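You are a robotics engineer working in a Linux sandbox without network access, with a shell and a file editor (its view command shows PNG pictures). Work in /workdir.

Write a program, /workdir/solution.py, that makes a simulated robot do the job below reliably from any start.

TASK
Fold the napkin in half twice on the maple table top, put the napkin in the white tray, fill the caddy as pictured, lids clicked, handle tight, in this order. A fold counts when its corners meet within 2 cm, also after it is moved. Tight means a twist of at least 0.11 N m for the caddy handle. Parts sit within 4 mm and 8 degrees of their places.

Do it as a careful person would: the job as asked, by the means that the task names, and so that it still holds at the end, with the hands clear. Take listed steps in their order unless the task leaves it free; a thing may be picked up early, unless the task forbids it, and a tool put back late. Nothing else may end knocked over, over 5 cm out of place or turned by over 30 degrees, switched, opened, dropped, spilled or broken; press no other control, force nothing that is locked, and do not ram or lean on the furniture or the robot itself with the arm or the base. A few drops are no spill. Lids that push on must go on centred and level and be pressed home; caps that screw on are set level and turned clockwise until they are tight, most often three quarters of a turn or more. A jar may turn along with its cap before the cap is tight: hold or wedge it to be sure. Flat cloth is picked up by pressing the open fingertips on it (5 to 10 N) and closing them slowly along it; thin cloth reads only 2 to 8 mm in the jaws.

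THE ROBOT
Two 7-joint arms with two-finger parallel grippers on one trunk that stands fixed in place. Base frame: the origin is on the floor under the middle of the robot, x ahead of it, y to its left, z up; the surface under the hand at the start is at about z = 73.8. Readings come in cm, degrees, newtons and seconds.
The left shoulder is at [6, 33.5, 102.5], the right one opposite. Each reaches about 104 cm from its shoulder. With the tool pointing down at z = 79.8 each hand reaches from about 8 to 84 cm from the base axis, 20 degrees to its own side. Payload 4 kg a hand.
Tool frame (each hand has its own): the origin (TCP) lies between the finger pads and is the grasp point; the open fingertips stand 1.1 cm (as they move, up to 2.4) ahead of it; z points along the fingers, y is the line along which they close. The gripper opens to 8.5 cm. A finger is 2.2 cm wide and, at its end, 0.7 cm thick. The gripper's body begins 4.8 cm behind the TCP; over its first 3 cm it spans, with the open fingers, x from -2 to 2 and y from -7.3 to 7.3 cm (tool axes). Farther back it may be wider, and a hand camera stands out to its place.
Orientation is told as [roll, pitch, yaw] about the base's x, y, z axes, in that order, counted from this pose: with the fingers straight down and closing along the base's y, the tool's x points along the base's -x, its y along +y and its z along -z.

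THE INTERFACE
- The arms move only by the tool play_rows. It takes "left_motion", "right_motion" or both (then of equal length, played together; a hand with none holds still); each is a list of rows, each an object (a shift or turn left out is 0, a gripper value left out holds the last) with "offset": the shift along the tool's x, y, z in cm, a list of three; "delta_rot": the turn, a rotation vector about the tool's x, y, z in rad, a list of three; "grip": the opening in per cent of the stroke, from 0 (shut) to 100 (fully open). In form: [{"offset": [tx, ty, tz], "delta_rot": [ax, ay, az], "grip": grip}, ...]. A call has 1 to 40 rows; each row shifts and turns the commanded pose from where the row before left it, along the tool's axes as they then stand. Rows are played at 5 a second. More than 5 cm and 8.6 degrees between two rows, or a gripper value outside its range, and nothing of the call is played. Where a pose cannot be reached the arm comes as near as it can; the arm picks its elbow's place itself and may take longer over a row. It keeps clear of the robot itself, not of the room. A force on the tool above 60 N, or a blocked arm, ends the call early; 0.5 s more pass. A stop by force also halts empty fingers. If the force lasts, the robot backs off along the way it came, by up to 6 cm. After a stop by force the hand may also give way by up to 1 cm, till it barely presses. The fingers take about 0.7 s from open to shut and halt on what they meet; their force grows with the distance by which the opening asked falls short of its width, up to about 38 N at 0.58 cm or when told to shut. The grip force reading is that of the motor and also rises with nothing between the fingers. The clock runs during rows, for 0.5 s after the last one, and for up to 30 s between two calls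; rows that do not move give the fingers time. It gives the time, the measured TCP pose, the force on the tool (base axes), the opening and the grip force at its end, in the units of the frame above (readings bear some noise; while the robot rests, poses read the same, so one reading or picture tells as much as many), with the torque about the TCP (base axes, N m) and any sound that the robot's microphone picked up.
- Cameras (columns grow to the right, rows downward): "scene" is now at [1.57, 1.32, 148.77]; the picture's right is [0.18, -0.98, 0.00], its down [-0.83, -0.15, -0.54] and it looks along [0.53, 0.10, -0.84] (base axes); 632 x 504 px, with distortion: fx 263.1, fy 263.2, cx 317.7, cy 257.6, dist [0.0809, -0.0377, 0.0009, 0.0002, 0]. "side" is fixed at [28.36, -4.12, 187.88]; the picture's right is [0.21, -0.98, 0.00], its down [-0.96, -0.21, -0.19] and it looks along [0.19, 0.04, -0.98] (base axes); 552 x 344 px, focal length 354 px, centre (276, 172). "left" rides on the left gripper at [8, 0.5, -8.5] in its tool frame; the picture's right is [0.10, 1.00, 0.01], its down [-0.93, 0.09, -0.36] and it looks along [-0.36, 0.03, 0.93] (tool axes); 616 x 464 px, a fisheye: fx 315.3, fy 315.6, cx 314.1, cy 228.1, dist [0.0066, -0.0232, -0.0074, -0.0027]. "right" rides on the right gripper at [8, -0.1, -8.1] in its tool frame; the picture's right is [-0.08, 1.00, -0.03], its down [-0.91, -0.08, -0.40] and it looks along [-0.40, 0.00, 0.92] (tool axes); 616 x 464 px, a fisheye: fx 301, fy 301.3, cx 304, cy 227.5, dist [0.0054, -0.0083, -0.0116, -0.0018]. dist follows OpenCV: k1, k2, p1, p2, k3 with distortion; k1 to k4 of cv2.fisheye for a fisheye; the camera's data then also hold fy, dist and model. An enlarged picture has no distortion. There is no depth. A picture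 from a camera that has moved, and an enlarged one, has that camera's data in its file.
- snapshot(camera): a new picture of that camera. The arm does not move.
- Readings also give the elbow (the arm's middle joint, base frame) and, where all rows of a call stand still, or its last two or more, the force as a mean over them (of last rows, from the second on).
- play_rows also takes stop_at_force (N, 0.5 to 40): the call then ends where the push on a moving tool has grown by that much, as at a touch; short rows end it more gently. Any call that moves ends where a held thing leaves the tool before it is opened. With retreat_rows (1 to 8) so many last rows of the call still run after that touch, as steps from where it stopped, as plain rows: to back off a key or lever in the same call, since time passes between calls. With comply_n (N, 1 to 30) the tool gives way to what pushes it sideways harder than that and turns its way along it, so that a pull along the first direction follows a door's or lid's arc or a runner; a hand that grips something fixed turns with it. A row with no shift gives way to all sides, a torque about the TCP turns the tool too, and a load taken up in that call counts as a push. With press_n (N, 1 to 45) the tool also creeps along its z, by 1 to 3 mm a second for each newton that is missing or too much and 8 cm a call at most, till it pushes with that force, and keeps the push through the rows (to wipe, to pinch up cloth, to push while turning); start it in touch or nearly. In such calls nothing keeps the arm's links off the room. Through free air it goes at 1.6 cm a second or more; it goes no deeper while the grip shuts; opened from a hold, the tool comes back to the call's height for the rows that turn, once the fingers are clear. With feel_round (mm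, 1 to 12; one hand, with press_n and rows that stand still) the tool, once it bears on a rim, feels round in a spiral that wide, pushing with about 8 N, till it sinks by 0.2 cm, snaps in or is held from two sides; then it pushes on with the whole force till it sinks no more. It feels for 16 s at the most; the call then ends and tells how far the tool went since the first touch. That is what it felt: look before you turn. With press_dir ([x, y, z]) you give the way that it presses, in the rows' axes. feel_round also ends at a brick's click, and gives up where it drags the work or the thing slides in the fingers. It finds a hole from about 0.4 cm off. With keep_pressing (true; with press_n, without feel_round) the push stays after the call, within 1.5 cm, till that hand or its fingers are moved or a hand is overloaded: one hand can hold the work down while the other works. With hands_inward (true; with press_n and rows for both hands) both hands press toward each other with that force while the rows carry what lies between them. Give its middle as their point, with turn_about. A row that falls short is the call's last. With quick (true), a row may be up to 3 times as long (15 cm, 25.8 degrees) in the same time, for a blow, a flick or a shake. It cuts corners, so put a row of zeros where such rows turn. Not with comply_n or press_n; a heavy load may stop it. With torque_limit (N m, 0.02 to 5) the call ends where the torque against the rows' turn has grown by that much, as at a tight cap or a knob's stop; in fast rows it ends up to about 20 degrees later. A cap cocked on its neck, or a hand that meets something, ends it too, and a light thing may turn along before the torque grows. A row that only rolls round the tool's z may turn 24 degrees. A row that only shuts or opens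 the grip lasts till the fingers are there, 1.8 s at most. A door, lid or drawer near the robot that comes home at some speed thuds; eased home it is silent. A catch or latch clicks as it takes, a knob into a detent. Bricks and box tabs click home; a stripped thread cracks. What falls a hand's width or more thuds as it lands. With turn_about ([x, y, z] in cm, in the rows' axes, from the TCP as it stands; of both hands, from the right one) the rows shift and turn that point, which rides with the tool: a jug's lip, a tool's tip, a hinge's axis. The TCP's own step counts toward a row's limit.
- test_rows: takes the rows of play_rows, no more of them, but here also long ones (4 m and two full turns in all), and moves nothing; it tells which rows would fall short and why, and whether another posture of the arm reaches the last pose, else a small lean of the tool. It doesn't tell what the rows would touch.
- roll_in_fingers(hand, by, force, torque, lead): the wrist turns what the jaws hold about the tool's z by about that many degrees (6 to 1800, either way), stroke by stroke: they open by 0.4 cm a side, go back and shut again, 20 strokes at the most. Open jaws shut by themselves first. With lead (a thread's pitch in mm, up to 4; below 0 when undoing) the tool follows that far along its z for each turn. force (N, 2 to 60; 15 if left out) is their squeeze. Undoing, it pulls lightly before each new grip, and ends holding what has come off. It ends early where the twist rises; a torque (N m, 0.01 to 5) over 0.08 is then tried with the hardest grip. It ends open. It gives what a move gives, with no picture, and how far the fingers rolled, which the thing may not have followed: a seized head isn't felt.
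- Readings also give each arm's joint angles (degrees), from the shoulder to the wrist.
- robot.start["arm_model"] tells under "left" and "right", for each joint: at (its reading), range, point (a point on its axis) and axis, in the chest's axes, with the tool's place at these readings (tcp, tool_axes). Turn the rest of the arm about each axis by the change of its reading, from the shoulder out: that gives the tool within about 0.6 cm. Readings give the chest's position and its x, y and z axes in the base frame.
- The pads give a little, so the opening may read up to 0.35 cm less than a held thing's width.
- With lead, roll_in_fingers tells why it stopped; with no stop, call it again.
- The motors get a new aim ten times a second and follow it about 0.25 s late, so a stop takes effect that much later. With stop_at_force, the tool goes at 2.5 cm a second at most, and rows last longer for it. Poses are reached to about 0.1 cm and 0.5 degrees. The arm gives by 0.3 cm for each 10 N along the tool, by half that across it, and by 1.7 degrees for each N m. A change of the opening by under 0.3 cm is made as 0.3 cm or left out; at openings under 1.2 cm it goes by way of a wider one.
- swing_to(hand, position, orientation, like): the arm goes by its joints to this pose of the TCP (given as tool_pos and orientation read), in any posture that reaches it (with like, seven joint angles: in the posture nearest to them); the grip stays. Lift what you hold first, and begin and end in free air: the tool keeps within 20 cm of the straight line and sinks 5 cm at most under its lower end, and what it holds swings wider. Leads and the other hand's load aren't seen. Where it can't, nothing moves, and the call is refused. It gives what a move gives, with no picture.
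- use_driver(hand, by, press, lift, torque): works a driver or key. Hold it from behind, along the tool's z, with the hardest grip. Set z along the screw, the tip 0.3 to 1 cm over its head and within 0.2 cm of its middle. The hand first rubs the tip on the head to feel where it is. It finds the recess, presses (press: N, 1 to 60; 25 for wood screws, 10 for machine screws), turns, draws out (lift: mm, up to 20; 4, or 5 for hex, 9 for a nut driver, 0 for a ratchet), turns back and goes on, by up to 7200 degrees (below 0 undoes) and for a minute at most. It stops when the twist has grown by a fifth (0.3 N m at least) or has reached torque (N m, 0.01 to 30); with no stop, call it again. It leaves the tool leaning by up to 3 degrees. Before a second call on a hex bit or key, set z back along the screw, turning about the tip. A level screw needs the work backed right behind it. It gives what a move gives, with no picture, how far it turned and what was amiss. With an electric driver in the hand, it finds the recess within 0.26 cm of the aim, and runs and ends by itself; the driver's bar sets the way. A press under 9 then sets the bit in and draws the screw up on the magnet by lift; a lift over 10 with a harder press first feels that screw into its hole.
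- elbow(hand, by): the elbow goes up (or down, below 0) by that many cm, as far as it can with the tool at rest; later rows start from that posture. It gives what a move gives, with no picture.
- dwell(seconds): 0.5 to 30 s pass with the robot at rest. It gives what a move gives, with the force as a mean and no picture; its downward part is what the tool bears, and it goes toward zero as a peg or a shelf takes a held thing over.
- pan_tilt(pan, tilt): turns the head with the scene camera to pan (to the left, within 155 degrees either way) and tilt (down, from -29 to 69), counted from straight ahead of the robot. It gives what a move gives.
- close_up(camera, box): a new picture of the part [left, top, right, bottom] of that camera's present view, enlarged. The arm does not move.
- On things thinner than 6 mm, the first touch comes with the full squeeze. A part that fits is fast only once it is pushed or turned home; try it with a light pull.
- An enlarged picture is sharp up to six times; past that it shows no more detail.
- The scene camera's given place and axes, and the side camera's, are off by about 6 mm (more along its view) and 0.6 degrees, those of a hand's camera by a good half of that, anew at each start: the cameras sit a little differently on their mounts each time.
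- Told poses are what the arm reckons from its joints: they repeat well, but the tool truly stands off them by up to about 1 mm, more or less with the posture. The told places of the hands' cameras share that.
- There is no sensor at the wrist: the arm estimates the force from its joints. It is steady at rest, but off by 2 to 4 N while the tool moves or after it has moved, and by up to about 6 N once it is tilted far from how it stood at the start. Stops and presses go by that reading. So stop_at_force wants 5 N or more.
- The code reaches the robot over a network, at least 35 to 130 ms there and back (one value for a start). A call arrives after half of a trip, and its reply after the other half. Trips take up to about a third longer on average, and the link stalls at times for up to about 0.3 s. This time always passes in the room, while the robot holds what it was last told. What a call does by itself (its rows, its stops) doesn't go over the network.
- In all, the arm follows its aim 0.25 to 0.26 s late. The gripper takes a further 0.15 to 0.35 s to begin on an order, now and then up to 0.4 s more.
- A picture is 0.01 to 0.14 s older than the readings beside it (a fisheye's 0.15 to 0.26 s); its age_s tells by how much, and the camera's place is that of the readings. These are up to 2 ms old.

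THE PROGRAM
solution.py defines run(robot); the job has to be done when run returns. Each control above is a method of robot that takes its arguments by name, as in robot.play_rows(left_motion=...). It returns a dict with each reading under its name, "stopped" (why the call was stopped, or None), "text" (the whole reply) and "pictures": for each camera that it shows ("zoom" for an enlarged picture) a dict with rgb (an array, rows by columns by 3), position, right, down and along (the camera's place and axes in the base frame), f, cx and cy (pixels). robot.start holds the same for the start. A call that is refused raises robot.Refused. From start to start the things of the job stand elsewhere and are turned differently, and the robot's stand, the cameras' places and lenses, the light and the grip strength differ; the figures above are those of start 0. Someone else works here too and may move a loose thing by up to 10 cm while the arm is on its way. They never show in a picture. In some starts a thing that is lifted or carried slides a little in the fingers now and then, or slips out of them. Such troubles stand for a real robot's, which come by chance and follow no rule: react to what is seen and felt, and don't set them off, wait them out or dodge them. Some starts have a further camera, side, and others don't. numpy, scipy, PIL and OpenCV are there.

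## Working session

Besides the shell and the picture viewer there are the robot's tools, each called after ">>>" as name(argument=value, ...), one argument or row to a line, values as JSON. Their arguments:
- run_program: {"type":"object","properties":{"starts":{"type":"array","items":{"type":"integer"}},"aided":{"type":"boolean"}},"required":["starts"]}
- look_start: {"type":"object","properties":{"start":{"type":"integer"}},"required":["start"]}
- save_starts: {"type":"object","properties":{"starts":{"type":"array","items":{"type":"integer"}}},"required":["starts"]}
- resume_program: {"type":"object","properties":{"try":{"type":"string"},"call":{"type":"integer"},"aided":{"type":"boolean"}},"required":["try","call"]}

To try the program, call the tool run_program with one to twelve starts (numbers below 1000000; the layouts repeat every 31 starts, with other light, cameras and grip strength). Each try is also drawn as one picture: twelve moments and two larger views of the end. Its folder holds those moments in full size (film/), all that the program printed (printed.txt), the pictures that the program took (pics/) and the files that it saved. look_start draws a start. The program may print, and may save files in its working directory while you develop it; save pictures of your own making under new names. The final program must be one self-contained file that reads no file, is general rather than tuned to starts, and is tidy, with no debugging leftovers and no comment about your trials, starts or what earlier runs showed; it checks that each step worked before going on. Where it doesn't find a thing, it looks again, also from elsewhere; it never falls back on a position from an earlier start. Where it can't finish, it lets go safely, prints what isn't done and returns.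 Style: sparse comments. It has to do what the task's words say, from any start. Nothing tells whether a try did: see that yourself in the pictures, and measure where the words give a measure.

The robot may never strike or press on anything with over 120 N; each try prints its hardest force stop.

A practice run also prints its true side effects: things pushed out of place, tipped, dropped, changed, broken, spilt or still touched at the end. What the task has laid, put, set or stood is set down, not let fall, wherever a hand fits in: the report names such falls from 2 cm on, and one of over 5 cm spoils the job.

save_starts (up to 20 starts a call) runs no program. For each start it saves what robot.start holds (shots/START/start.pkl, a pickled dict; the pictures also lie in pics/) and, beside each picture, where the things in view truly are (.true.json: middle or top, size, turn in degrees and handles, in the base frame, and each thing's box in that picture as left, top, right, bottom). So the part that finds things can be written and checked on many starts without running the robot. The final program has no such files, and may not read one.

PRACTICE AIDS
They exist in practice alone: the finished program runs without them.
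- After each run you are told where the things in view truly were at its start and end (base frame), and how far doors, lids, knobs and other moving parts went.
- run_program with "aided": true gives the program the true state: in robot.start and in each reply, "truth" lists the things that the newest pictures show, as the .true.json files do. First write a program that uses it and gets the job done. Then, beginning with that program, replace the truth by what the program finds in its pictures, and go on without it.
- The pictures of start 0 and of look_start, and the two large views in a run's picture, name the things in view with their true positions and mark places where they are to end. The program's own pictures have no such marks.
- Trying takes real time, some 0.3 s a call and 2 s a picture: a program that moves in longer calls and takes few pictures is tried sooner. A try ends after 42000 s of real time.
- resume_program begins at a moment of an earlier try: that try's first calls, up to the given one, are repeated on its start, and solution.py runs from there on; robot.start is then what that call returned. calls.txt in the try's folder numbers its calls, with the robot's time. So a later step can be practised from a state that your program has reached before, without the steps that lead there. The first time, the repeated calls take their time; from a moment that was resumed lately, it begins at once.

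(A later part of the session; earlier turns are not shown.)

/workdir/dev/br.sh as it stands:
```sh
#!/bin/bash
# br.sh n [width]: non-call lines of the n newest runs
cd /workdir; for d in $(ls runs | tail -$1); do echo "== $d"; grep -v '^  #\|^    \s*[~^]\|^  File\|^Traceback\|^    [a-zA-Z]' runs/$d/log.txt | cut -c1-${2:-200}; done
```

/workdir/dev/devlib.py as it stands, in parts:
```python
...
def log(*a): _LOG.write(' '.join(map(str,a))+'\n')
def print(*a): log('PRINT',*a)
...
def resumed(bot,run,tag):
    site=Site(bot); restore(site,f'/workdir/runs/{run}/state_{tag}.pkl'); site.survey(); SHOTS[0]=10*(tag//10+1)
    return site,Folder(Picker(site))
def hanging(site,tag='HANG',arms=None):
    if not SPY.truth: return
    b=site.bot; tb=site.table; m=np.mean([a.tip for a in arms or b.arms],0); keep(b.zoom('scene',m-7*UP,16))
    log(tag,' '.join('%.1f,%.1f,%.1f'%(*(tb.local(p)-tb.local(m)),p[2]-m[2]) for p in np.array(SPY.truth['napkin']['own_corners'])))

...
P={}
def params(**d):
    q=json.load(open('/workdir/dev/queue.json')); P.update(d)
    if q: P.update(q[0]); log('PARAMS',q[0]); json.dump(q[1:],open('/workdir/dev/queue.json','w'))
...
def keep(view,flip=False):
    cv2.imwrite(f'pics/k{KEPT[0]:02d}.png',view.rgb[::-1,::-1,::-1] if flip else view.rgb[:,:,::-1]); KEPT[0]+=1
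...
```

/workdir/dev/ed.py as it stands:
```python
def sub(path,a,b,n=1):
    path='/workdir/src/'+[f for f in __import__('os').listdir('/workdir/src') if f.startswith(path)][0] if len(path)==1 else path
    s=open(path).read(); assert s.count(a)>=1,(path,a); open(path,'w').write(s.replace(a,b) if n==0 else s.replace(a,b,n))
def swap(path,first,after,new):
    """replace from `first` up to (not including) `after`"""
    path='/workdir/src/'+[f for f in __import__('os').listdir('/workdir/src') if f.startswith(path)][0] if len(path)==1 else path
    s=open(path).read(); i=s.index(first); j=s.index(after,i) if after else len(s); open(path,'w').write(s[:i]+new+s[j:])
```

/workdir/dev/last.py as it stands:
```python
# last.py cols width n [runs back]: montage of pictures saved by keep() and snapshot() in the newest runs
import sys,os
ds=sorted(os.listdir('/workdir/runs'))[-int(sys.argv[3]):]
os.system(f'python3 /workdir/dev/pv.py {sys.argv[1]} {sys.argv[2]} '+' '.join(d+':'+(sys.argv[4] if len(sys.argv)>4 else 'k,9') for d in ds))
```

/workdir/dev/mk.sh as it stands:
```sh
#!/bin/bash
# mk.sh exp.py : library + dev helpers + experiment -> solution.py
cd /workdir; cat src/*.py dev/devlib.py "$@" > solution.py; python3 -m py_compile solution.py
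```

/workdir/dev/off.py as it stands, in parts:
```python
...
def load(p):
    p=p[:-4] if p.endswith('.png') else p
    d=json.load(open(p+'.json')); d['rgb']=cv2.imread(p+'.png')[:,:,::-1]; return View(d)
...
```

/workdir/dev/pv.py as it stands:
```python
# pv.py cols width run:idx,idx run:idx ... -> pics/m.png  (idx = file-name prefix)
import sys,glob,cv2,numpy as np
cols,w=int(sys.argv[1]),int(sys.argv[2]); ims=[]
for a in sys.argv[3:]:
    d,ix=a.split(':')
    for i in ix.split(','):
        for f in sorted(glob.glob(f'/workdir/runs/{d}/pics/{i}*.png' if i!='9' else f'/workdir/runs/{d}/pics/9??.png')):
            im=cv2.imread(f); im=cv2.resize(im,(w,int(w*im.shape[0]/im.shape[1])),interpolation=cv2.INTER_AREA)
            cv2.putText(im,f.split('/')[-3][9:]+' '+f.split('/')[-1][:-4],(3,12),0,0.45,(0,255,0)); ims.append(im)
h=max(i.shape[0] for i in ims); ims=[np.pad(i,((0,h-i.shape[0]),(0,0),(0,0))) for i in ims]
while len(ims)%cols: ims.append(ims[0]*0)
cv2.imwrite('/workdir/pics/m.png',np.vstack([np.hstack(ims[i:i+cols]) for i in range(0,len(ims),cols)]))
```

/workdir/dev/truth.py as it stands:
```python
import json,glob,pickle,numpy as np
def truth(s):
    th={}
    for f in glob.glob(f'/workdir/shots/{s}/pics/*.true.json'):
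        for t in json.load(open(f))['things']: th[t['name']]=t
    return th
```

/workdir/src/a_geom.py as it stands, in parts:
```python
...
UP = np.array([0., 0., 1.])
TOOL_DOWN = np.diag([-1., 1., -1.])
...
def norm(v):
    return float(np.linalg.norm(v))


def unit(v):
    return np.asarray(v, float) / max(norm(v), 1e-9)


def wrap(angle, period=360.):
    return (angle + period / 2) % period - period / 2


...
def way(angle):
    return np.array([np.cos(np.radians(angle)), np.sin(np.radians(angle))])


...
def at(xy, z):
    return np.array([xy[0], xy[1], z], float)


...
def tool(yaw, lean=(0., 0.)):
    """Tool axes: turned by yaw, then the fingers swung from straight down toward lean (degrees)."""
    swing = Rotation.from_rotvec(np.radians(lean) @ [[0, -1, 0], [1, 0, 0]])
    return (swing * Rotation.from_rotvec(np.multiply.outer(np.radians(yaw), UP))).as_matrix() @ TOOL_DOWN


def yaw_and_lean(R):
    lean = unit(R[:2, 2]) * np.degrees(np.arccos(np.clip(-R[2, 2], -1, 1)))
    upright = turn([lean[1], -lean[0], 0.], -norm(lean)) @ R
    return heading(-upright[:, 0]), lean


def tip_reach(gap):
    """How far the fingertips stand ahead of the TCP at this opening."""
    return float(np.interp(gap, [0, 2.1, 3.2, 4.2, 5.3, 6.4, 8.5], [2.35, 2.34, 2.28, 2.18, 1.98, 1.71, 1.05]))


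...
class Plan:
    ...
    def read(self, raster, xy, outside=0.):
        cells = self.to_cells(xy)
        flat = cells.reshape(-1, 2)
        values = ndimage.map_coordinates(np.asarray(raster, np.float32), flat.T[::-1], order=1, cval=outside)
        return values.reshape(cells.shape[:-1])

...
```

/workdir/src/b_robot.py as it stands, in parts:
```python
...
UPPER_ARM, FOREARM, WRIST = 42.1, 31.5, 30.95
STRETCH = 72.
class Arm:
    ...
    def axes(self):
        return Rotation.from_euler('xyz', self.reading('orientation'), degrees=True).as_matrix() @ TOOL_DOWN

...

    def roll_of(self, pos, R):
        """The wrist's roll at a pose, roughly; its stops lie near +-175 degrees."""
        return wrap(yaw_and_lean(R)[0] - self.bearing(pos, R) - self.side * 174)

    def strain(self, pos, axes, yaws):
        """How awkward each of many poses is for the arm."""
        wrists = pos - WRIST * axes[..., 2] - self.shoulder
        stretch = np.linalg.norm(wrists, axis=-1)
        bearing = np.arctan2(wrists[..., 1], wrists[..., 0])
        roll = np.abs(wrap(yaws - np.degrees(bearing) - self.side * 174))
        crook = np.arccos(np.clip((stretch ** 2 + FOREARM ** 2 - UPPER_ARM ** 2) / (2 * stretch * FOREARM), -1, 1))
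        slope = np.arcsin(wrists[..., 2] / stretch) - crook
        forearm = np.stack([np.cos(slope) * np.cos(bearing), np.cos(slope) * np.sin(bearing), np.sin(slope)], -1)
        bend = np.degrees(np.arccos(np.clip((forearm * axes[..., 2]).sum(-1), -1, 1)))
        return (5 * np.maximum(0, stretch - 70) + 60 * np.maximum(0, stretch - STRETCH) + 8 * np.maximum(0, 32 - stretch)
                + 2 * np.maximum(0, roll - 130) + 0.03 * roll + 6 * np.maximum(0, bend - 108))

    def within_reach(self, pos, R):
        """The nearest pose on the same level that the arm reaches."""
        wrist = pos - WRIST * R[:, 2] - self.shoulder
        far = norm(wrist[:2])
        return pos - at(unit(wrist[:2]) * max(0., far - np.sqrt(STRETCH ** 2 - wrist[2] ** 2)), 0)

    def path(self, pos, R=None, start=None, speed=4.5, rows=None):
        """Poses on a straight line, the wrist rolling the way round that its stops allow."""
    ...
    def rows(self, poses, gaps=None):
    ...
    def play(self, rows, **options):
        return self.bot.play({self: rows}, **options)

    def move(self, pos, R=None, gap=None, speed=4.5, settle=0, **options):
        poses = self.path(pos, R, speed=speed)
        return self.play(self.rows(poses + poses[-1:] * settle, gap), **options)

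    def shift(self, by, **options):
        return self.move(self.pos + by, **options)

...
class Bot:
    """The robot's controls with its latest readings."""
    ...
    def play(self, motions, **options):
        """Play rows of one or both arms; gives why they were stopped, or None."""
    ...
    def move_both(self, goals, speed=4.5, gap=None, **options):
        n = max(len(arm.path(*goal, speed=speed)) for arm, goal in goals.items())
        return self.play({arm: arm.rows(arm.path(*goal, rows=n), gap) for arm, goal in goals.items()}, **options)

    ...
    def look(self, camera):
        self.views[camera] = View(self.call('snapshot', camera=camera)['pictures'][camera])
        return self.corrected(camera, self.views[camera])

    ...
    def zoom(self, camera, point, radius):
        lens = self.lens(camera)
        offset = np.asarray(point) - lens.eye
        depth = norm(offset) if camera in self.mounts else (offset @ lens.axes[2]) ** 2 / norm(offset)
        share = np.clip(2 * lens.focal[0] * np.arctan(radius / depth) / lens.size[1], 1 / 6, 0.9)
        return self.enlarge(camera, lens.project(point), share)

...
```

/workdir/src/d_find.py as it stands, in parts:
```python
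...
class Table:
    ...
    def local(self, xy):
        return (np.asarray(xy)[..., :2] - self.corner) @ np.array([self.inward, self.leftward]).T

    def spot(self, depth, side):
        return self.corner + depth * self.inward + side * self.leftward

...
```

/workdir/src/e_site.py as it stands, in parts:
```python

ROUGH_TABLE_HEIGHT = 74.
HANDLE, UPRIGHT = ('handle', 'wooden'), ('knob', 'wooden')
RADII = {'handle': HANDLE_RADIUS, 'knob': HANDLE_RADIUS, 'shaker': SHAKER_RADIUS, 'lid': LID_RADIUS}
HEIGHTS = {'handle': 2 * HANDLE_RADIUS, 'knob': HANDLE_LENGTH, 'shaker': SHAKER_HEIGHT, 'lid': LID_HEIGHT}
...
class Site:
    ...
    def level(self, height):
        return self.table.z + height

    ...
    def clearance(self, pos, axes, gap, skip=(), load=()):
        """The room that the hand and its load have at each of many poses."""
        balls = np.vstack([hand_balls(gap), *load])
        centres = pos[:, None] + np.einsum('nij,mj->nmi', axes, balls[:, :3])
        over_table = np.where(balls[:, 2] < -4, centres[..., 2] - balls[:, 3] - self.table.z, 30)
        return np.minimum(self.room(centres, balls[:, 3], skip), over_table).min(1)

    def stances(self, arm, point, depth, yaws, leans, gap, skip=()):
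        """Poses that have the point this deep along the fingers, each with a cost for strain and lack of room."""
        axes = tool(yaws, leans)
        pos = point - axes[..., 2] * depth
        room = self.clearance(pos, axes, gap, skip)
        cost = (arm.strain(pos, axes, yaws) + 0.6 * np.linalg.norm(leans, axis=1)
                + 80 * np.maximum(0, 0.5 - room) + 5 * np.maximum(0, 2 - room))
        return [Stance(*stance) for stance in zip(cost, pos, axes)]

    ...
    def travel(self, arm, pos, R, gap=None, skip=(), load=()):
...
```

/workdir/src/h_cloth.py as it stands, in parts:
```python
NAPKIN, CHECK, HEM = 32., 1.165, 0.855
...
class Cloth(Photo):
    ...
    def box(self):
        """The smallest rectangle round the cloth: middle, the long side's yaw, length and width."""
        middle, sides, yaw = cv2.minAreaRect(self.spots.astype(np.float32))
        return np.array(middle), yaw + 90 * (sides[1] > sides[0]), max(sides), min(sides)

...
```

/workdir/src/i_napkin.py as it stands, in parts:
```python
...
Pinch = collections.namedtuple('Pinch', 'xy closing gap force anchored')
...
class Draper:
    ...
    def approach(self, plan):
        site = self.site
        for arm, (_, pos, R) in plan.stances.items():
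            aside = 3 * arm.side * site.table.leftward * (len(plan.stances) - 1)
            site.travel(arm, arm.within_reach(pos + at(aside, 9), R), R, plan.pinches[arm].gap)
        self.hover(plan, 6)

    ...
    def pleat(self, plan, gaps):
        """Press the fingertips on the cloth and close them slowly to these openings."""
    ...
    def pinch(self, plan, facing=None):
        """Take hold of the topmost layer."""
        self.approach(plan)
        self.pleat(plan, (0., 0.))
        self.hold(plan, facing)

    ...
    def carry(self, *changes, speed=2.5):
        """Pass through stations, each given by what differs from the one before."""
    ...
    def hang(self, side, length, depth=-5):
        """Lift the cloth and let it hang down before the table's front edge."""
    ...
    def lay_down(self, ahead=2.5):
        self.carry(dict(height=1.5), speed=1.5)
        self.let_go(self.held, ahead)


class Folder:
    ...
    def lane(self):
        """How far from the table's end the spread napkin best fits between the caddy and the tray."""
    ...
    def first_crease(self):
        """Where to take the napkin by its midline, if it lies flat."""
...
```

```bash
cd /workdir && cat src/d_find.py | sed -n 1,95p; ls runs/061_start25 runs/061_start25/film
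```

```text
LID_RADIUS, LID_HEIGHT = 1.95, 1.4
SHAKER_RADIUS, SHAKER_HEIGHT = 1.8, 6.
CADDY_HALF, CADDY_HEIGHT = 6.5, 2.4
TRAY_HALF, TRAY_HEIGHT = 10.75, 2.
HANDLE_RADIUS, HANDLE_LENGTH = 1.4, 9.2
WELLS = {'yellow': (3.4, 3.4), 'purple': (3.4, -3.4), 'blue': (-3.4, -3.4), 'pink': (-3.4, 3.4)}
LID_PROFILE = [(0., 1.95), (1.25, 1.95), (1.4, 1.8)]
HANDLE_PROFILE = [(-4.6, 0.95), (-4.15, 1.4), (-2.5, 1.4), (-2., 0.72), (2.3, 0.72), (3.1, 1.3), (4.6, 1.4)]
DOT = Outline.circle(0.27, 10)
DOTS = sum((DOT.placed(0.88 * way(60 * i)) for i in range(6)), DOT)
RING = Outline.circle(2.5) + Outline.circle(1.92, 24)
CADDY = sum((RING.placed(well) for well in WELLS.values()), Outline.square(CADDY_HALF, 0.6))
TRAY = Outline.square(TRAY_HALF, 2.)

Sighting = collections.namedtuple('Sighting', 'xy yaw score shade')


def shade_of(view, outline, z):
    shades = tint(view.sample(lifted(outline.points, z))) - view.white
    return np.median(shades.real) + 1j * np.median(shades.imag)


def find_shakers(view, middle, half, top, allowed):
    """Shakers are known by the seven holes in their white tops."""
    photo = Photo(view, middle, half, top)
    turned = np.array([photo.match(DOTS.placed(yaw=yaw)) for yaw in range(0, 60, 10)])
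    score = (0.7 * turned.max(0) + 0.3 * photo.match(Outline.circle(1.55))) * allowed(view, photo.xy, top)
    found = []
    for xy, cell, quality in photo.peaks(score, 0.35, 6):
        xy, yaw, share = snap(view, DOTS, xy, 10 * turned.argmax(0)[cell], top, 0.15)
        shade = (shade_of(view, DOTS.placed(xy, yaw, -0.17), top)
                 - shade_of(view, Outline.circle(1.36).placed(xy), top))
        if share > 0.5 and abs(shade) > 0.05:
            found.append(Sighting(xy, yaw, quality, shade))
    return found


def lid_outline(view, xy, top):
    return Outline.turned_body(LID_PROFILE, at(xy, top - LID_HEIGHT), UP, view.eye, top)


def find_lids(view, middle, half, top, allowed):
    """Lids are smooth discs of a strong colour."""
    photo = Photo(view, middle, half, top)
    shade = photo.tint
    cool = (np.abs(shade) > 0.12) & (np.abs(wrap(np.degrees(np.angle(shade)) + 85)) < 100)
    yellow = (shade.imag > max(0.42, view.wood.imag + 0.12)) & (hue_gap(shade, 'yellow') < 25)
    plain = photo.mean((cool | yellow) * np.clip(1.6 - 2 * photo.busy, 0, 1), 1.5)
    rim = np.maximum(photo.match(Outline.circle(1.85)), photo.match(Outline.circle(1.95)))
    found = []
    for xy, _, quality in photo.peaks(plain * rim * allowed(view, photo.xy, top), 0.2, 8):
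        xy, _, share = snap(view, lid_outline(view, xy, top), xy, 0, top, 0.4, turns=False)
        if share > 0.4:
            found.append(Sighting(xy, 0., (quality + share) / 2, shade_of(view, Outline.circle(1.).placed(xy), top)))
    return found


def by_colour(sightings):
    """Give each colour the sighting that suits it best."""
    if not sightings:
        return {}
    gaps = np.array([[hue_gap(s.shade, colour) for colour in HUES] for s in sightings])
    worth = (np.array([s.score for s in sightings])[:, None] + 0.5 - gaps / 80) * (gaps < 35)
    rows, columns = optimize.linear_sum_assignment(-worth)
    return {list(HUES)[c]: sightings[r] for r, c in zip(rows, columns) if worth[r, c] > 0}


def find_caddy(view, middle, half, top, allowed):
    """The caddy's place, with its yaw from the colours of its rings."""
    photo = Photo(view, middle, half, top, 0.12)
    turned = np.array([photo.match(CADDY.placed(yaw=yaw)) for yaw in range(0, 90, 3)])
    best = None
    for xy, cell, _ in photo.peaks(turned.max(0) * allowed(view, photo.xy, top), 0.15, 3):
        xy, yaw, share = snap(view, CADDY, xy, 3 * turned.argmax(0)[cell], top, 0.25)

        def agreement(yaw):
            rings = [tint(view.sample(lifted(Outline.circle(2.25).placed(xy + spun(well, yaw)).points, top)))
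                     for well in WELLS.values()]
            return sum(np.mean((hue_gap(ring - view.white, colour) < 40) & (np.abs(ring - view.white) > 0.08))
                       for ring, colour in zip(rings, WELLS)) / 4

        yaw = max((yaw + 90 * k for k in range(4)), key=agreement)
        if share > 0.25 and agreement(yaw) > 0.35 and (best is None or share > best.score):
            best = Sighting(xy, wrap(yaw), share, 0j)
    return best


def handle_outline(view, xy, yaw, z, cell=0.02):
    return Outline.turned_body(HANDLE_PROFILE, at(xy, z), at(way(yaw), 0), view.eye, z, 110, cell)


def match_handle(view, photo, centre, yaws, z, likely, count):
    turned = np.array([photo.match(handle_outline(view, centre, yaw, z, 0.05)) for yaw in yaws])
runs/061_start25:
calls.txt
film
film.png
log.txt
pics
printed.txt
solution.py
state_0.pkl
state_1.pkl
state_2.pkl
state_3.pkl
state_4.pkl
state_5.pkl
state_6.pkl
state_7.pkl
state_8.pkl
state_9.pkl

runs/061_start25/film:
00_0s.png
01_30s.png
02_52s.png
03_74s.png
04_98s.png
05_117s.png
06_150s.png
07_180s.png
08_214s.png
09_265s.png
10_316s.png
11_359s.png
```

```bash
cd /workdir/dev && cat > lay.py <<'E'
from truth import *
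for s in range(31):
    th=truth(s); T=th['maple table top']; a=np.radians(T['yaw']+90); c=np.array(T['top'][:2])
    M=np.array([[np.cos(a),np.sin(a)],[-np.sin(a),np.cos(a)]])
    tf=lambda p:(M@(np.array(p[:2])-c)+[33.75,83.05]).round().astype(int).tolist()
    print(s,'y%d'%round(T['yaw']+90),'base',*tf([0,0]),'R',*tf([6,-33.5]),'L',*tf([6,33.5]),'cad',*tf(th['sprinkle caddy']['centre']),'tray',*tf(th['tray']['top']),round((th['tray']['yaw']-T['yaw']+45)%90-45),end=' | ' if s%2==0 else '\n')
print(T)
E
python3 lay.py
```

```text
0 y5 base -35 41 R -32 7 L -26 74 cad 29 21 tray 23 74 42 | 1 y4 base -39 51 R -35 17 L -31 84 cad 28 19 tray 15 68 0
2 y7 base -39 53 R -37 19 L -29 85 cad 26 22 tray 30 74 -39 | 3 y6 base -31 50 R -28 16 L -21 83 cad 29 19 tray 18 72 -14
4 y-4 base -38 51 R -30 18 L -34 84 cad 25 23 tray 15 74 7 | 5 y7 base -28 45 R -26 11 L -18 78 cad 32 20 tray 22 72 4
6 y0 base -40 40 R -34 7 L -34 74 cad 33 23 tray 26 71 10 | 7 y-3 base -29 42 R -21 9 L -25 76 cad 31 21 tray 31 74 36
8 y2 base -31 41 R -27 7 L -24 74 cad 29 23 tray 16 73 -29 | 9 y3 base -39 45 R -35 12 L -31 79 cad 28 21 tray 23 74 36
10 y-6 base -46 49 R -37 16 L -44 83 cad 26 20 tray 12 76 4 | 11 y3 base -37 45 R -33 11 L -30 78 cad 31 21 tray 19 72 -26
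12 y6 base -35 32 R -33 -2 L -26 64 cad 28 19 tray 21 69 -7 | 13 y-6 base -37 48 R -28 15 L -35 82 cad 26 23 tray 23 74 -22
14 y-7 base -47 45 R -37 12 L -45 79 cad 28 20 tray 31 68 -6 | 15 y3 base -48 46 R -43 12 L -40 79 cad 26 23 tray 28 76 -15
16 y-1 base -36 46 R -29 13 L -30 80 cad 26 15 tray 25 76 14 | 17 y0 base -34 46 R -28 12 L -28 79 cad 29 24 tray 20 70 9
18 y4 base -46 46 R -42 13 L -37 79 cad 26 23 tray 29 73 11 | 19 y-4 base -48 37 R -40 4 L -44 71 cad 29 23 tray 19 76 16
20 y-2 base -44 42 R -37 9 L -40 76 cad 27 20 tray 16 75 24 | 21 y6 base -33 43 R -30 9 L -23 76 cad 28 21 tray 29 73 -4
22 y47 base -50 47 R -70 20 L -21 66 cad 27 16 tray 30 75 12 | 23 y-2 base -27 44 R -20 11 L -22 78 cad 28 21 tray 29 73 -11
24 y-2 base -38 33 R -31 0 L -33 67 cad 25 22 tray 23 74 -16 | 25 y2 base -42 48 R -37 14 L -35 81 cad 27 23 tray 16 74 -15
26 y-3 base -41 46 R -33 13 L -37 80 cad 30 17 tray 17 70 -3 | 27 y2 base -33 33 R -29 -1 L -26 66 cad 31 22 tray 18 76 -17
28 y1 base -46 46 R -40 12 L -39 79 cad 30 20 tray 34 78 -38 | 29 y-3 base -25 37 R -17 4 L -20 71 cad 28 18 tray 29 75 -29
30 y43 base -45 46 R -64 18 L -18 67 cad 31 22 tray 27 73 21 | {'name': 'maple table top', 'top': [32.9, 80.8, 73.5], 'size': [166.1, 67.5], 'yaw': -47.0}
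```

View /workdir/runs/061_start25/film/10_316s.png

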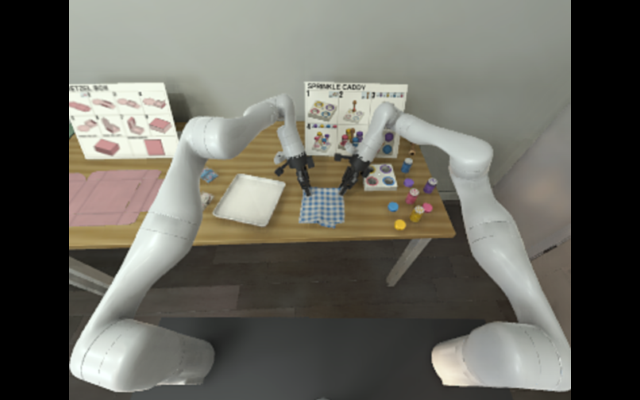

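```bash
cd /workdir && cp -r src src_v4 && python3 - <<'E'
exec(open('dev/ed.py').read())
swap('b','    def roll_of(self, pos, R):','    def within_reach','''    def posture(self, pos, axes):
        """With the elbow up: the wrist's distance from the shoulder, its bend, and its roll, whose stops lie near +-175."""
        wrists = pos - WRIST * axes[..., 2] - self.shoulder
        stretch = np.linalg.norm(wrists, axis=-1)
        bearing = np.arctan2(wrists[..., 1], wrists[..., 0])
        crook = np.arccos(np.clip((stretch ** 2 + FOREARM ** 2 - UPPER_ARM ** 2) / (2 * stretch * FOREARM), -1, 1))
        slope = np.arcsin(wrists[..., 2] / stretch) - crook
        forearm = np.stack([np.cos(slope) * np.cos(bearing), np.cos(slope) * np.sin(bearing), np.sin(slope)], -1)
        x, y, z = np.einsum('...ij,...i->j...', axes, forearm)
        return stretch, np.degrees(np.arccos(np.clip(z, -1, 1))), wrap(np.degrees(np.arctan2(y, x)) + 6 * self.side)

    def roll_of(self, pos, R):
        return self.posture(pos, R)[2]

    def strain(self, pos, axes):
        """How awkward each of many poses is for the arm."""
        stretch, bend, roll = self.posture(pos, axes)
        return (5 * np.maximum(0, stretch - 70) + 60 * np.maximum(0, stretch - STRETCH)
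                + 5 * np.maximum(0, 32 - stretch) + 60 * np.maximum(0, 26 - stretch)
                + 2 * np.maximum(0, np.abs(roll) - 130) + 0.03 * np.abs(roll) + 6 * np.maximum(0, bend - 108))

''')
sub('e','arm.strain(pos, axes, yaws)','arm.strain(pos, axes)')
E
grep -n "strain\|roll_of\|\.stretch(" src/*.py
cat > dev/q3.py <<'E'
exec(open('/workdir/dev/off.py').read())
import re
class _R: pass
out=[]
for r in ('061_start25','061_start7','032_start25'):
    k=int(r.split('start')[1]); _R.start=pickle.load(open(f'/workdir/dev/starts/{k}.pkl','rb')); b=Bot(_R)
    for l in open(f'/workdir/runs/{r}/log.txt'):
        for h,p,o,j in re.findall(r'([LR]) (\[[^]]*\]) (\[[^]]*\]) F\[[^]]*\] g\S+ j(\[[^]]*\])',l):
            a=b.left if h=='L' else b.right; p=np.array(eval(p)); R=Rotation.from_euler('xyz',eval(o),degrees=True).as_matrix()@TOOL_DOWN; j=eval(j)
            st,bend,roll=a.posture(p,R); old=wrap(yaw_and_lean(R)[0]-a.bearing(p,R)-a.side*174)
            out.append((a.side,st,bend-j[5],a.side*wrap(roll+a.side*j[6]),a.side*wrap(old+a.side*j[6]),j[2],norm(yaw_and_lean(R)[1])))
out=np.array(out); np.set_printoptions(precision=0,suppress=True)
for s in (1,-1): print(np.percentile(out[out[:,0]==s],[0,5,25,50,75,95,100],axis=0))
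E
cat dev/off.py | head -8; python3 dev/q3.py
```

```text
src/b_robot.py:48:    def roll_of(self, pos, R):
src/b_robot.py:51:    def strain(self, pos, axes):
src/b_robot.py:69:        roll0 = self.roll_of(p0, R0)
src/b_robot.py:109:        posture = [-self.side * self.bearing(pos, R), 30, 0, 70, 0, 80, -self.side * self.roll_of(pos, R)]
src/e_site.py:96:        """Poses that have the point this deep along the fingers, each with a cost for strain and lack of room."""
src/e_site.py:100:        cost = (arm.strain(pos, axes) + 0.6 * np.linalg.norm(leans, axis=1)
src/i_napkin.py:62:            roll = arm.roll_of(pos, R) + spin - wrap(arm.bearing(goal, turn(UP, spin) @ R) - arm.bearing(pos, R))
src/i_napkin.py:380:        draper.stretch(31)
src/i_napkin.py:444:        draper.stretch(draper.station.span + 2.5)
# offline helpers
import sys,json,glob,os,pickle,cv2,numpy as np
sys.path.insert(0,'/workdir/dev')
from truth import truth
np.set_printoptions(precision=2,suppress=True,linewidth=200)
for f in sorted(glob.glob('/workdir/src/*.py')): exec(open(f).read())
def load(p):
    p=p[:-4] if p.endswith('.png') else p
[[  1.  30.  -5. -24. -22. -44.   0.]
 [  1.  31.  -2. -14. -12. -39.   0.]
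 [  1.  46.  -1.  -4.  -2. -25.   1.]
 [  1.  61.  -0.   0.   3. -16.  15.]
 [  1.  70.   1.   6.   8.  -6.  26.]
 [  1.  71.   3.   8.  25.  12.  32.]
 [  1.  72.  10.  17.  57.  18.  42.]]
[[  -1.   32.   -7. -117.  -51.  -87.    0.]
 [  -1.   36.   -5.   -9.  -23.  -45.    0.]
 [  -1.   46.   -2.    8.    4.    1.    0.]
 [  -1.   54.   -1.   16.   15.   18.    0.]
 [  -1.   64.   -0.   22.   21.   25.    1.]
 [  -1.   70.    2.   29.   27.   40.   30.]
 [  -1.   72.   19.   37.   35.   48.   40.]]
```

```bash
cd /workdir && cp src_v4/b_robot.py src_v4/e_site.py src/ && python3 - <<'E'
exec(open('dev/ed.py').read())
sub('b',''' + 60 * np.maximum(0, stretch - STRETCH) + 8 * np.maximum(0, 32 - stretch)
''',''' + 60 * np.maximum(0, stretch - STRETCH)
                + 6 * np.maximum(0, 32 - stretch) + 60 * np.maximum(0, 26 - stretch)
''')
sub('e','''        over_table = np.where(balls[:, 2] < -4, centres[..., 2] - balls[:, 3] - self.table.z, 30)
''','''        in_channel = np.clip(np.minimum(-self.table.local(centres)[..., 0], centres[..., 0] - STAND_FRONT), 0, None)
        over_table = np.hypot(np.maximum(centres[..., 2] - self.table.z, 0), in_channel) - balls[:, 3]
        over_table = np.where(balls[:, 2] < -4, over_table, 30)
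''')
sub('e','ROUGH_TABLE_HEIGHT = 74.\n','ROUGH_TABLE_HEIGHT = 74.\nSTAND_FRONT = 17.\n')
E
grep -n "def local" -A4 src/c_sight.py; grep -n "def spot" -A3 src/c_sight.py
cat > dev/t8.py <<'E'
def corners(site,tag=''):
    site.bot.look('scene'); tb=site.table
    log(' ',tag,' '.join('%.1f,%.1f,%.1f'%(*tb.local(p),p[2]-tb.z) for p in np.array(SPY.truth['napkin']['own_corners'])),'g',site.bot.left.gap,site.bot.right.gap,'call',SPY.n)
def scoop_stance(site,arm,spot,along,gap):
    splay,lean,roll=np.array(list(itertools.product(range(0,21,5),range(55,81,5),range(0,31,10)))).T
    headings=along+arm.side*splay
    yaws,leans=headings-arm.side*(90+roll),(way(headings)*lean).T
    points=at(spot,site.level(-3.4))+arm.side*gap/2*tool(yaws,leans)[...,1]
    st=site.stances(arm,points,tip_reach(gap),yaws,leans,gap,['napkin'])
    i=np.argmin([s.cost for s in st]+0.3*splay+0.3*roll); log('scoop',splay[i],lean[i],roll[i],round(st[i].cost))
    return st[i]
@guarded
def run(bot):
    params(over=2.6,skew=8.6)
    site,F=resumed(bot,'061_start25',6); tb=site.table; L,R=bot.arms; D=F.draper; lane=F.lane()-3
    D.pinch(F.first_crease())
    D.hang(lane,16.5); D.stretch(D.station.span+2.5); hanging(site)
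    D.carry(dict(xy=tb.spot(-5,lane),height=5))
    D.carry(dict(xy=tb.spot(0,lane),height=4.5,pitch=-10),dict(xy=tb.spot(6,lane+0.3),height=2.5,pitch=-25,yaw=tb.yaw+P['skew']/2),
            dict(xy=tb.spot(13.9,lane+1.2),height=1.5,pitch=-30,yaw=tb.yaw+P['skew']),speed=1.5)
    D.lay_down(); F.look(); corners(site)
    keep(bot.zoom('scene',at(tb.spot(2,lane+14),tb.z),9))
E
dev/mk.sh dev/t8.py; echo '[]' > dev/queue.json; grep -n "^ *10[5-9]\b\|^ *11[0-9]\b" runs/061_start25/calls.txt | cut -c1-80 | head -8
```

```text
105:105 201.1 s close_up
106:106 201.2 s close_up
107:107 201.2 s close_up
108:108 201.3 s close_up
109:109 210.8 s play_rows
110:110 214.4 s play_rows
111:111 215.5 s play_rows
112:112 216.9 s play_rows
```

>>> resume_program(
  try="061_start25",
  call=108,
  aided=true,
)

```text
start 25: the program ran to its end; ended at 258 s after 41 calls; force stops 0; side effects: none; picture: runs/062_start25/film.png
truly, at the start (base frame, cm): napkin middle [69.4, 0.8, 76.4], its own corners [[61.2, 11.2, 76.5], [64.7, 2.5, 74.4], [81.5, -6.9, 74.4], [66.6, 1.4, 74.6]], 24% lying open; maple table top top [74.7, 38.1, 74.3], turned -88.0 degrees; tray top [57.7, 28.6, 74.7], turned -103.0 degrees; sprinkle caddy middle [69.8, -22.6, 76.1], turned -88.0 degrees; pink sprinkle shaker middle [58.1, -33.7, 77.3], turned 103.0 degrees; blue sprinkle shaker middle [74.8, -35.1, 77.3], turned -36.0 degrees; yellow sprinkle shaker middle [56.5, -19.1, 77.3], turned 103.0 degrees; purple sprinkle shaker middle [63.5, -42.0, 77.3], turned -84.0 degrees; pink shaker lid middle [54.5, -39.3, 75.0], turned 60.0 degrees; blue shaker lid middle [49.3, -6.8, 75.0], turned 97.0 degrees; yellow shaker lid middle [46.8, -27.5, 75.0], turned 123.0 degrees;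 purple shaker lid middle [46.4, -13.9, 75.0], turned 161.0 degrees; caddy handle middle [88.5, -41.1, 75.7], turned -16.0 degrees; white tray middle [57.7, 28.6, 75.3], turned -103.0 degrees; white pack middle [56.5, 47.1, 75.3], turned -110.0 degrees
truly, at the end (base frame, cm): napkin middle [48.9, -3.7, 74.4], its own corners [[45.0, -21.1, 74.7], [39.3, 10.2, 71.9], [38.7, 10.6, 73.0], [45.0, -20.2, 74.8]], 51% lying open; maple table top top [74.7, 38.1, 74.3], turned -88.0 degrees; tray top [57.7, 28.6, 74.7], turned -103.0 degrees; sprinkle caddy middle [69.8, -22.6, 76.1], turned -88.0 degrees; pink sprinkle shaker middle [58.1, -33.7, 77.3], turned 103.0 degrees; blue sprinkle shaker middle [74.8, -35.1, 77.3], turned -36.0 degrees; yellow sprinkle shaker middle [50.1, -33.6, 77.3], turned 93.0 degrees; purple sprinkle shaker middle [63.5, -42.0, 77.3], turned -84.0 degrees; pink shaker lid middle [54.5, -39.3, 75.0], turned 60.0 degrees; blue shaker lid middle [54.8, -26.4, 75.0], turned 127.0 degrees; yellow shaker lid middle [46.8, -27.5, 75.0], turned 123.0 degrees; purple shaker lid middle [67.2, -35.0, 75.0], turned 171.0 degrees; caddy handle middle [88.5, -41.1, 75.7], turned -16.0 degrees; pink pack middle [52.1, 58.1, 75.3], turned -86.0 degrees; white pack middle [56.5, 47.1, 75.3], turned -110.0 degrees; pink pretzel box left front ear middle [49.0, 71.9, 74.4], turned to -0.0 degrees (shut 90.0, open 0.0)
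truly, parts that move: pink pretzel box left front ear turns from 90 (shut) to 0 (open) degrees: -0 at the start, -0 to -0 on the way, -0 at the end
```

```bash
cd /workdir; dev/br.sh 1; python3 dev/last.py 2 500 1
```

```text
== 062_start25
creases [[np.float64(0.99), np.float64(0.99), np.float64(0.99)], [np.float64(1.01), np.float64(1.01), np.float64(1.02)]] [-75, -71]
pinched 5 [('left', [21.2, 58.1], 0.44), ('right', [21.5, 34.0], 0.48)]
stretched 23.4 -> 24.8 pull 1.6 5
HANG 0.4,-16.7,-14.5 1.0,15.3,-15.8 -0.1,15.3,-16.0 0.5,-15.8,-14.4
NAP 10 call 147 0.51 2.4,25.7,0.4 -2.0,57.2,-2.4 -2.6,57.6,-1.3 2.4,26.6,0.5 near [0.9 1.3 1.3 0.9] spread 32.4 box 33.1 16.7
   2.4,25.7,0.4 -2.0,57.2,-2.4 -2.6,57.6,-1.3 2.4,26.6,0.5 g 3.17 3.19 call 148
```

View /workdir/pics/m.png

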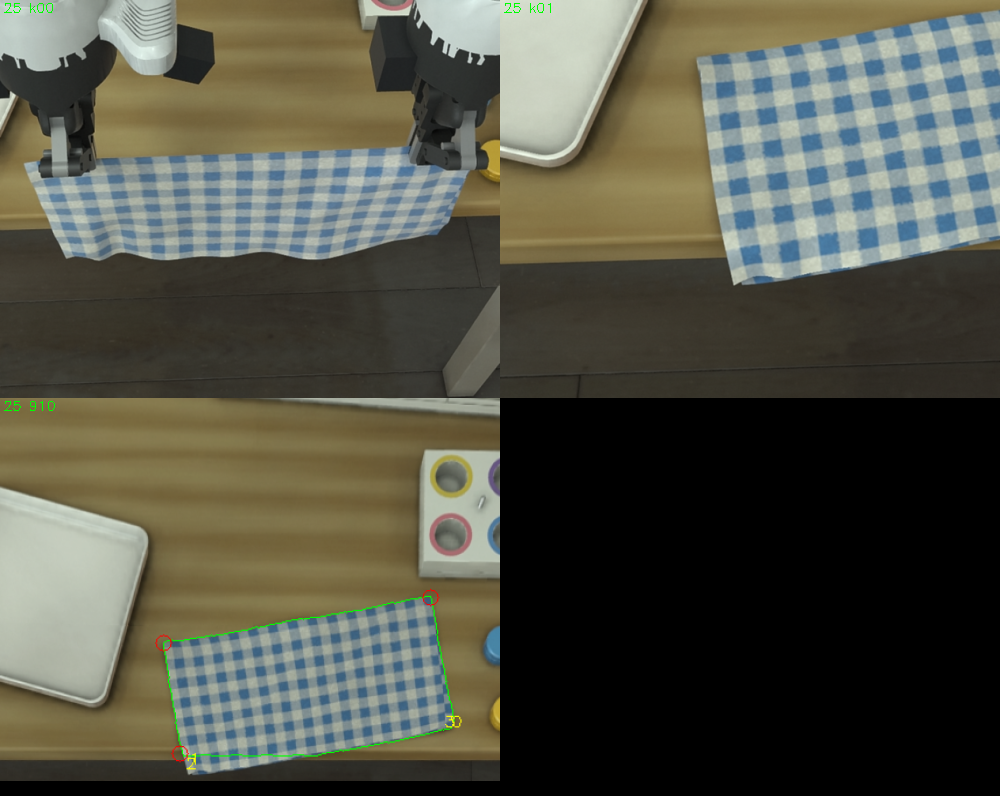

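```bash
cd /workdir && tail -2 runs/062_start25/calls.txt && python3 - <<'E'
s=open('dev/t8.py').read()
open('dev/lib8.py','w').write(s[:s.index('@guarded')])
E
cat > dev/t9.py <<'E'
def strip_corners(site,arm):
    middle,yaw,length,width=site.cloth.box(); tb=site.table
    along=tb.yaw-90*arm.side+wrap(yaw-tb.yaw+90*arm.side,180); across=along+90*arm.side
    return middle-(length/2-0.3)*way(along)+(width/2-0.6)*way(across),along,across
@guarded
def run(bot):
    params(gap=6.,inset=2.3,pin=3.6,pin_in=1.4,back=30,rise=0.85,slack=0.8,end_l=2.3,end_r=5.3)
    site,F=resumed(bot,'062_start25',10); tb=site.table; L,R=bot.arms; D=F.draper; A,B=L,R; gap=P['gap']
    def see(r=20): keep(bot.zoom('scene',at(tb.spot(6,43),tb.z+3),r))
    far,along,across=strip_corners(site,A); log('far',tb.local(far),along-tb.yaw)
    start=far+P['inset']*way(along)
    spot=start-way(across)*(tb.local(start)[0]+1.8)/(way(across)@tb.inward)
    _,pos,Rr=scoop_stance(site,A,spot,along,gap)
    back=at(-6*unit(Rr[:2,2]),0)
    site.travel(A,pos+back,Rr,gap); keep(bot.zoom(A.name,A.tip,10),True)
    A.move(pos,Rr,speed=1,stop_at_force=10); corners(site,'under')
    A.move(pos+at(-0.3*tb.inward,3.5),Rr,speed=0.6); corners(site,'raised'); keep(bot.zoom(A.name,A.tip,7),True)
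    gaps=np.linspace(gap,0,11)[1:]; p0=A.pos
    poses=[(p0-A.side*Rr[:,1]*(gap-g)/2-Rr[:,2]*(tip_reach(g)-tip_reach(gap)),Rr) for g in [gap,*gaps]]
    A.play(A.rows(poses,[*gaps,0])+[{'grip':0}]); corners(site,'shut'); keep(bot.zoom(A.name,A.tip,7),True)
    A.shift(at(P['slack']*tb.inward,0.8),speed=0.5)
    pinch=Pinch(far+P['pin']*way(along)-P['pin_in']*way(across),along,4.7,10,True)
    plan=D.plan({B:pinch},far+28*way(along))
    D.approach(plan); D.pleat(plan,(0.,)); corners(site,'pinched'); keep(bot.zoom(B.name,B.tip,9),True); see()
    tips={a:a.tip for a in (A,B)}; first={a:yaw_and_lean(a.axes) for a in (A,B)}
    reach={A:NAPKIN-P['inset']-P['end_l'],B:NAPKIN-(B.tip[:2]-far)@way(along)-P['end_r']}
    def pose(a,th):
        r=reach[a]/2; k=th/180
        tip=at(tips[a][:2]+r*(1-np.cos(np.radians(th)))*way(along)-(a is A)*k*(P['slack']-0.3)*tb.inward,tb.z+1.2+P['rise']*r*np.sin(np.radians(th)))
        yaw0,lean0=first[a]; yaw1=yaw0+wrap(across+180-yaw0,180)
        lean1=-P['back']*way(along)+(15 if a is A else -15)*way(across)
        k2=min(1,2*k)
        Rr=tool(yaw0+k2*(yaw1-yaw0),way(along)*(lean0+k*(lean1-lean0))@np.ones(2)*way(along)+((lean0+k2*(lean1-lean0))@way(across))*way(across))
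        return tip-Rr[:,2]*tip_reach(0),Rr
    for ths in ((15,30,45,60),(75,90,105,120),(135,150,165,180)):
        poses={a:[(a.pos,a.axes)] for a in (A,B)}
        for th in ths:
            goals={a:(*pose(a,th),poses[a][-1]) for a in poses}
            n=max(len(a.path(*g,speed=1.5)) for a,g in goals.items())
            for a,g in goals.items(): poses[a]+=a.path(*g,rows=n)
        bot.play({a:a.rows(t[1:]) for a,t in poses.items()}); corners(site,ths[-1]); see()
    keep(bot.zoom(B.name,B.tip,9),True)
    bot.play({a:[{'grip':40},{}] for a in (A,B)}); corners(site,'open')
    bot.move_both({a:(a.pos+at((5 if a is B else 3)*way(along),1.5),None) for a in (A,B)},speed=1)
    bot.move_both({a:(a.pos+8*UP,None) for a in (A,B)},speed=2.5)
    F.look(); see()
E
dev/mk.sh dev/lib8.py dev/t9.py
```

```text
148 257.8 s snapshot
149 257.8 s close_up
```

>>> resume_program(
  try="062_start25",
  call=149,
  aided=true,
)

```text
start 25: the program ran to its end; ended at 317 s after 54 calls; force stops 0; side effects: none; picture: runs/063_start25/film.png
truly, at the start (base frame, cm): napkin middle [69.4, 0.8, 76.4], its own corners [[61.2, 11.2, 76.5], [64.7, 2.5, 74.4], [81.5, -6.9, 74.4], [66.6, 1.4, 74.6]], 24% lying open; maple table top top [74.7, 38.1, 74.3], turned -88.0 degrees; tray top [57.7, 28.6, 74.7], turned -103.0 degrees; sprinkle caddy middle [69.8, -22.6, 76.1], turned -88.0 degrees; pink sprinkle shaker middle [58.1, -33.7, 77.3], turned 103.0 degrees; blue sprinkle shaker middle [74.8, -35.1, 77.3], turned -36.0 degrees; yellow sprinkle shaker middle [56.5, -19.1, 77.3], turned 103.0 degrees; purple sprinkle shaker middle [63.5, -42.0, 77.3], turned -84.0 degrees; pink shaker lid middle [54.5, -39.3, 75.0], turned 60.0 degrees; blue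 shaker lid middle [49.3, -6.8, 75.0], turned 97.0 degrees; yellow shaker lid middle [46.8, -27.5, 75.0], turned 123.0 degrees; purple shaker lid middle [46.4, -13.9, 75.0], turned 161.0 degrees; caddy handle middle [88.5, -41.1, 75.7], turned -16.0 degrees; white tray middle [57.7, 28.6, 75.3], turned -103.0 degrees; white pack middle [56.5, 47.1, 75.3], turned -110.0 degrees
truly, at the end (base frame, cm): napkin middle [51.0, -11.8, 74.7], its own corners [[45.6, -20.5, 74.4], [44.5, -17.1, 77.0], [45.8, -19.5, 77.4], [45.5, -19.5, 74.5]], 24% lying open; maple table top top [74.7, 38.1, 74.3], turned -88.0 degrees; tray top [57.7, 28.6, 74.7], turned -103.0 degrees; sprinkle caddy middle [69.8, -22.6, 76.1], turned -88.0 degrees; pink sprinkle shaker middle [58.1, -33.7, 77.3], turned 103.0 degrees; blue sprinkle shaker middle [74.8, -35.1, 77.3], turned -36.0 degrees; yellow sprinkle shaker middle [50.1, -33.6, 77.3], turned 93.0 degrees; purple sprinkle shaker middle [63.5, -42.0, 77.3], turned -84.0 degrees; pink shaker lid middle [54.5, -39.3, 75.0], turned 60.0 degrees; blue shaker lid middle [54.8, -26.4, 75.0], turned 127.0 degrees; yellow shaker lid middle [46.8, -27.5, 75.0], turned 123.0 degrees; purple shaker lid middle [67.2, -35.0, 75.0], turned 171.0 degrees; caddy handle middle [88.5, -41.1, 75.7], turned -16.0 degrees; pink pack middle [52.1, 58.1, 75.3], turned -86.0 degrees; white pack middle [56.5, 47.1, 75.3], turned -110.0 degrees; pink pretzel box left front ear middle [49.0, 71.9, 74.4], turned to -0.0 degrees (shut 90.0, open 0.0)
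truly, parts that move: pink pretzel box left front ear turns from 90 (shut) to 0 (open) degrees: -0 at the start, -0 to -0 on the way, -0 at the end
```

```bash
cd /workdir; dev/br.sh 1; grep -i 'stop\|left the\|short' runs/$(ls runs | tail -1)/log.txt | cut -c1-20,150-330; python3 dev/last.py 4 340 1
```

```text
== 063_start25
far [12.19 60.27] -80.1624672862082
scoop 0 60 0 49
  under 2.4,25.7,0.4 -2.0,57.0,-2.4 -2.6,57.6,-1.3 2.4,26.6,0.5 g 6.07 3.19 call 161
  raised 2.4,25.7,0.4 -3.0,57.1,1.2 -2.9,57.6,1.5 2.4,26.6,0.5 g 6.07 3.19 call 163
  shut 2.4,25.8,0.4 -3.0,57.2,1.2 -2.7,57.8,1.6 2.3,26.8,0.5 g 0.2 3.19 call 166
  pinched 2.9,26.5,0.4 -2.2,57.3,2.0 -1.8,57.9,2.3 2.9,27.4,0.5 g 0.2 0.35 call 173
  60 3.0,26.4,0.4 -1.4,49.7,13.1 -0.9,49.9,13.6 3.0,27.3,0.5 g 0.2 0.35 call 177
  120 3.0,26.4,0.4 0.8,35.2,13.2 1.3,35.2,13.7 3.0,27.3,0.5 g 0.2 0.35 call 180
  180 3.0,26.4,0.4 2.1,28.1,5.9 2.7,28.1,6.3 3.0,27.3,0.5 g 0.2 0.35 call 183
  open 3.0,26.3,0.1 2.1,29.7,2.8 3.3,27.3,3.1 3.0,27.3,0.2 g 3.41 3.43 call 187
NAP 20 call 200 0.24 3.0,26.3,0.1 2.1,29.7,2.7 3.3,27.3,3.1 3.0,27.3,0.2 near [1.  2.8 2.8 1. ] spread 4.4 box 17.6 15.1
  #160 play_rows {'s 79] 
```

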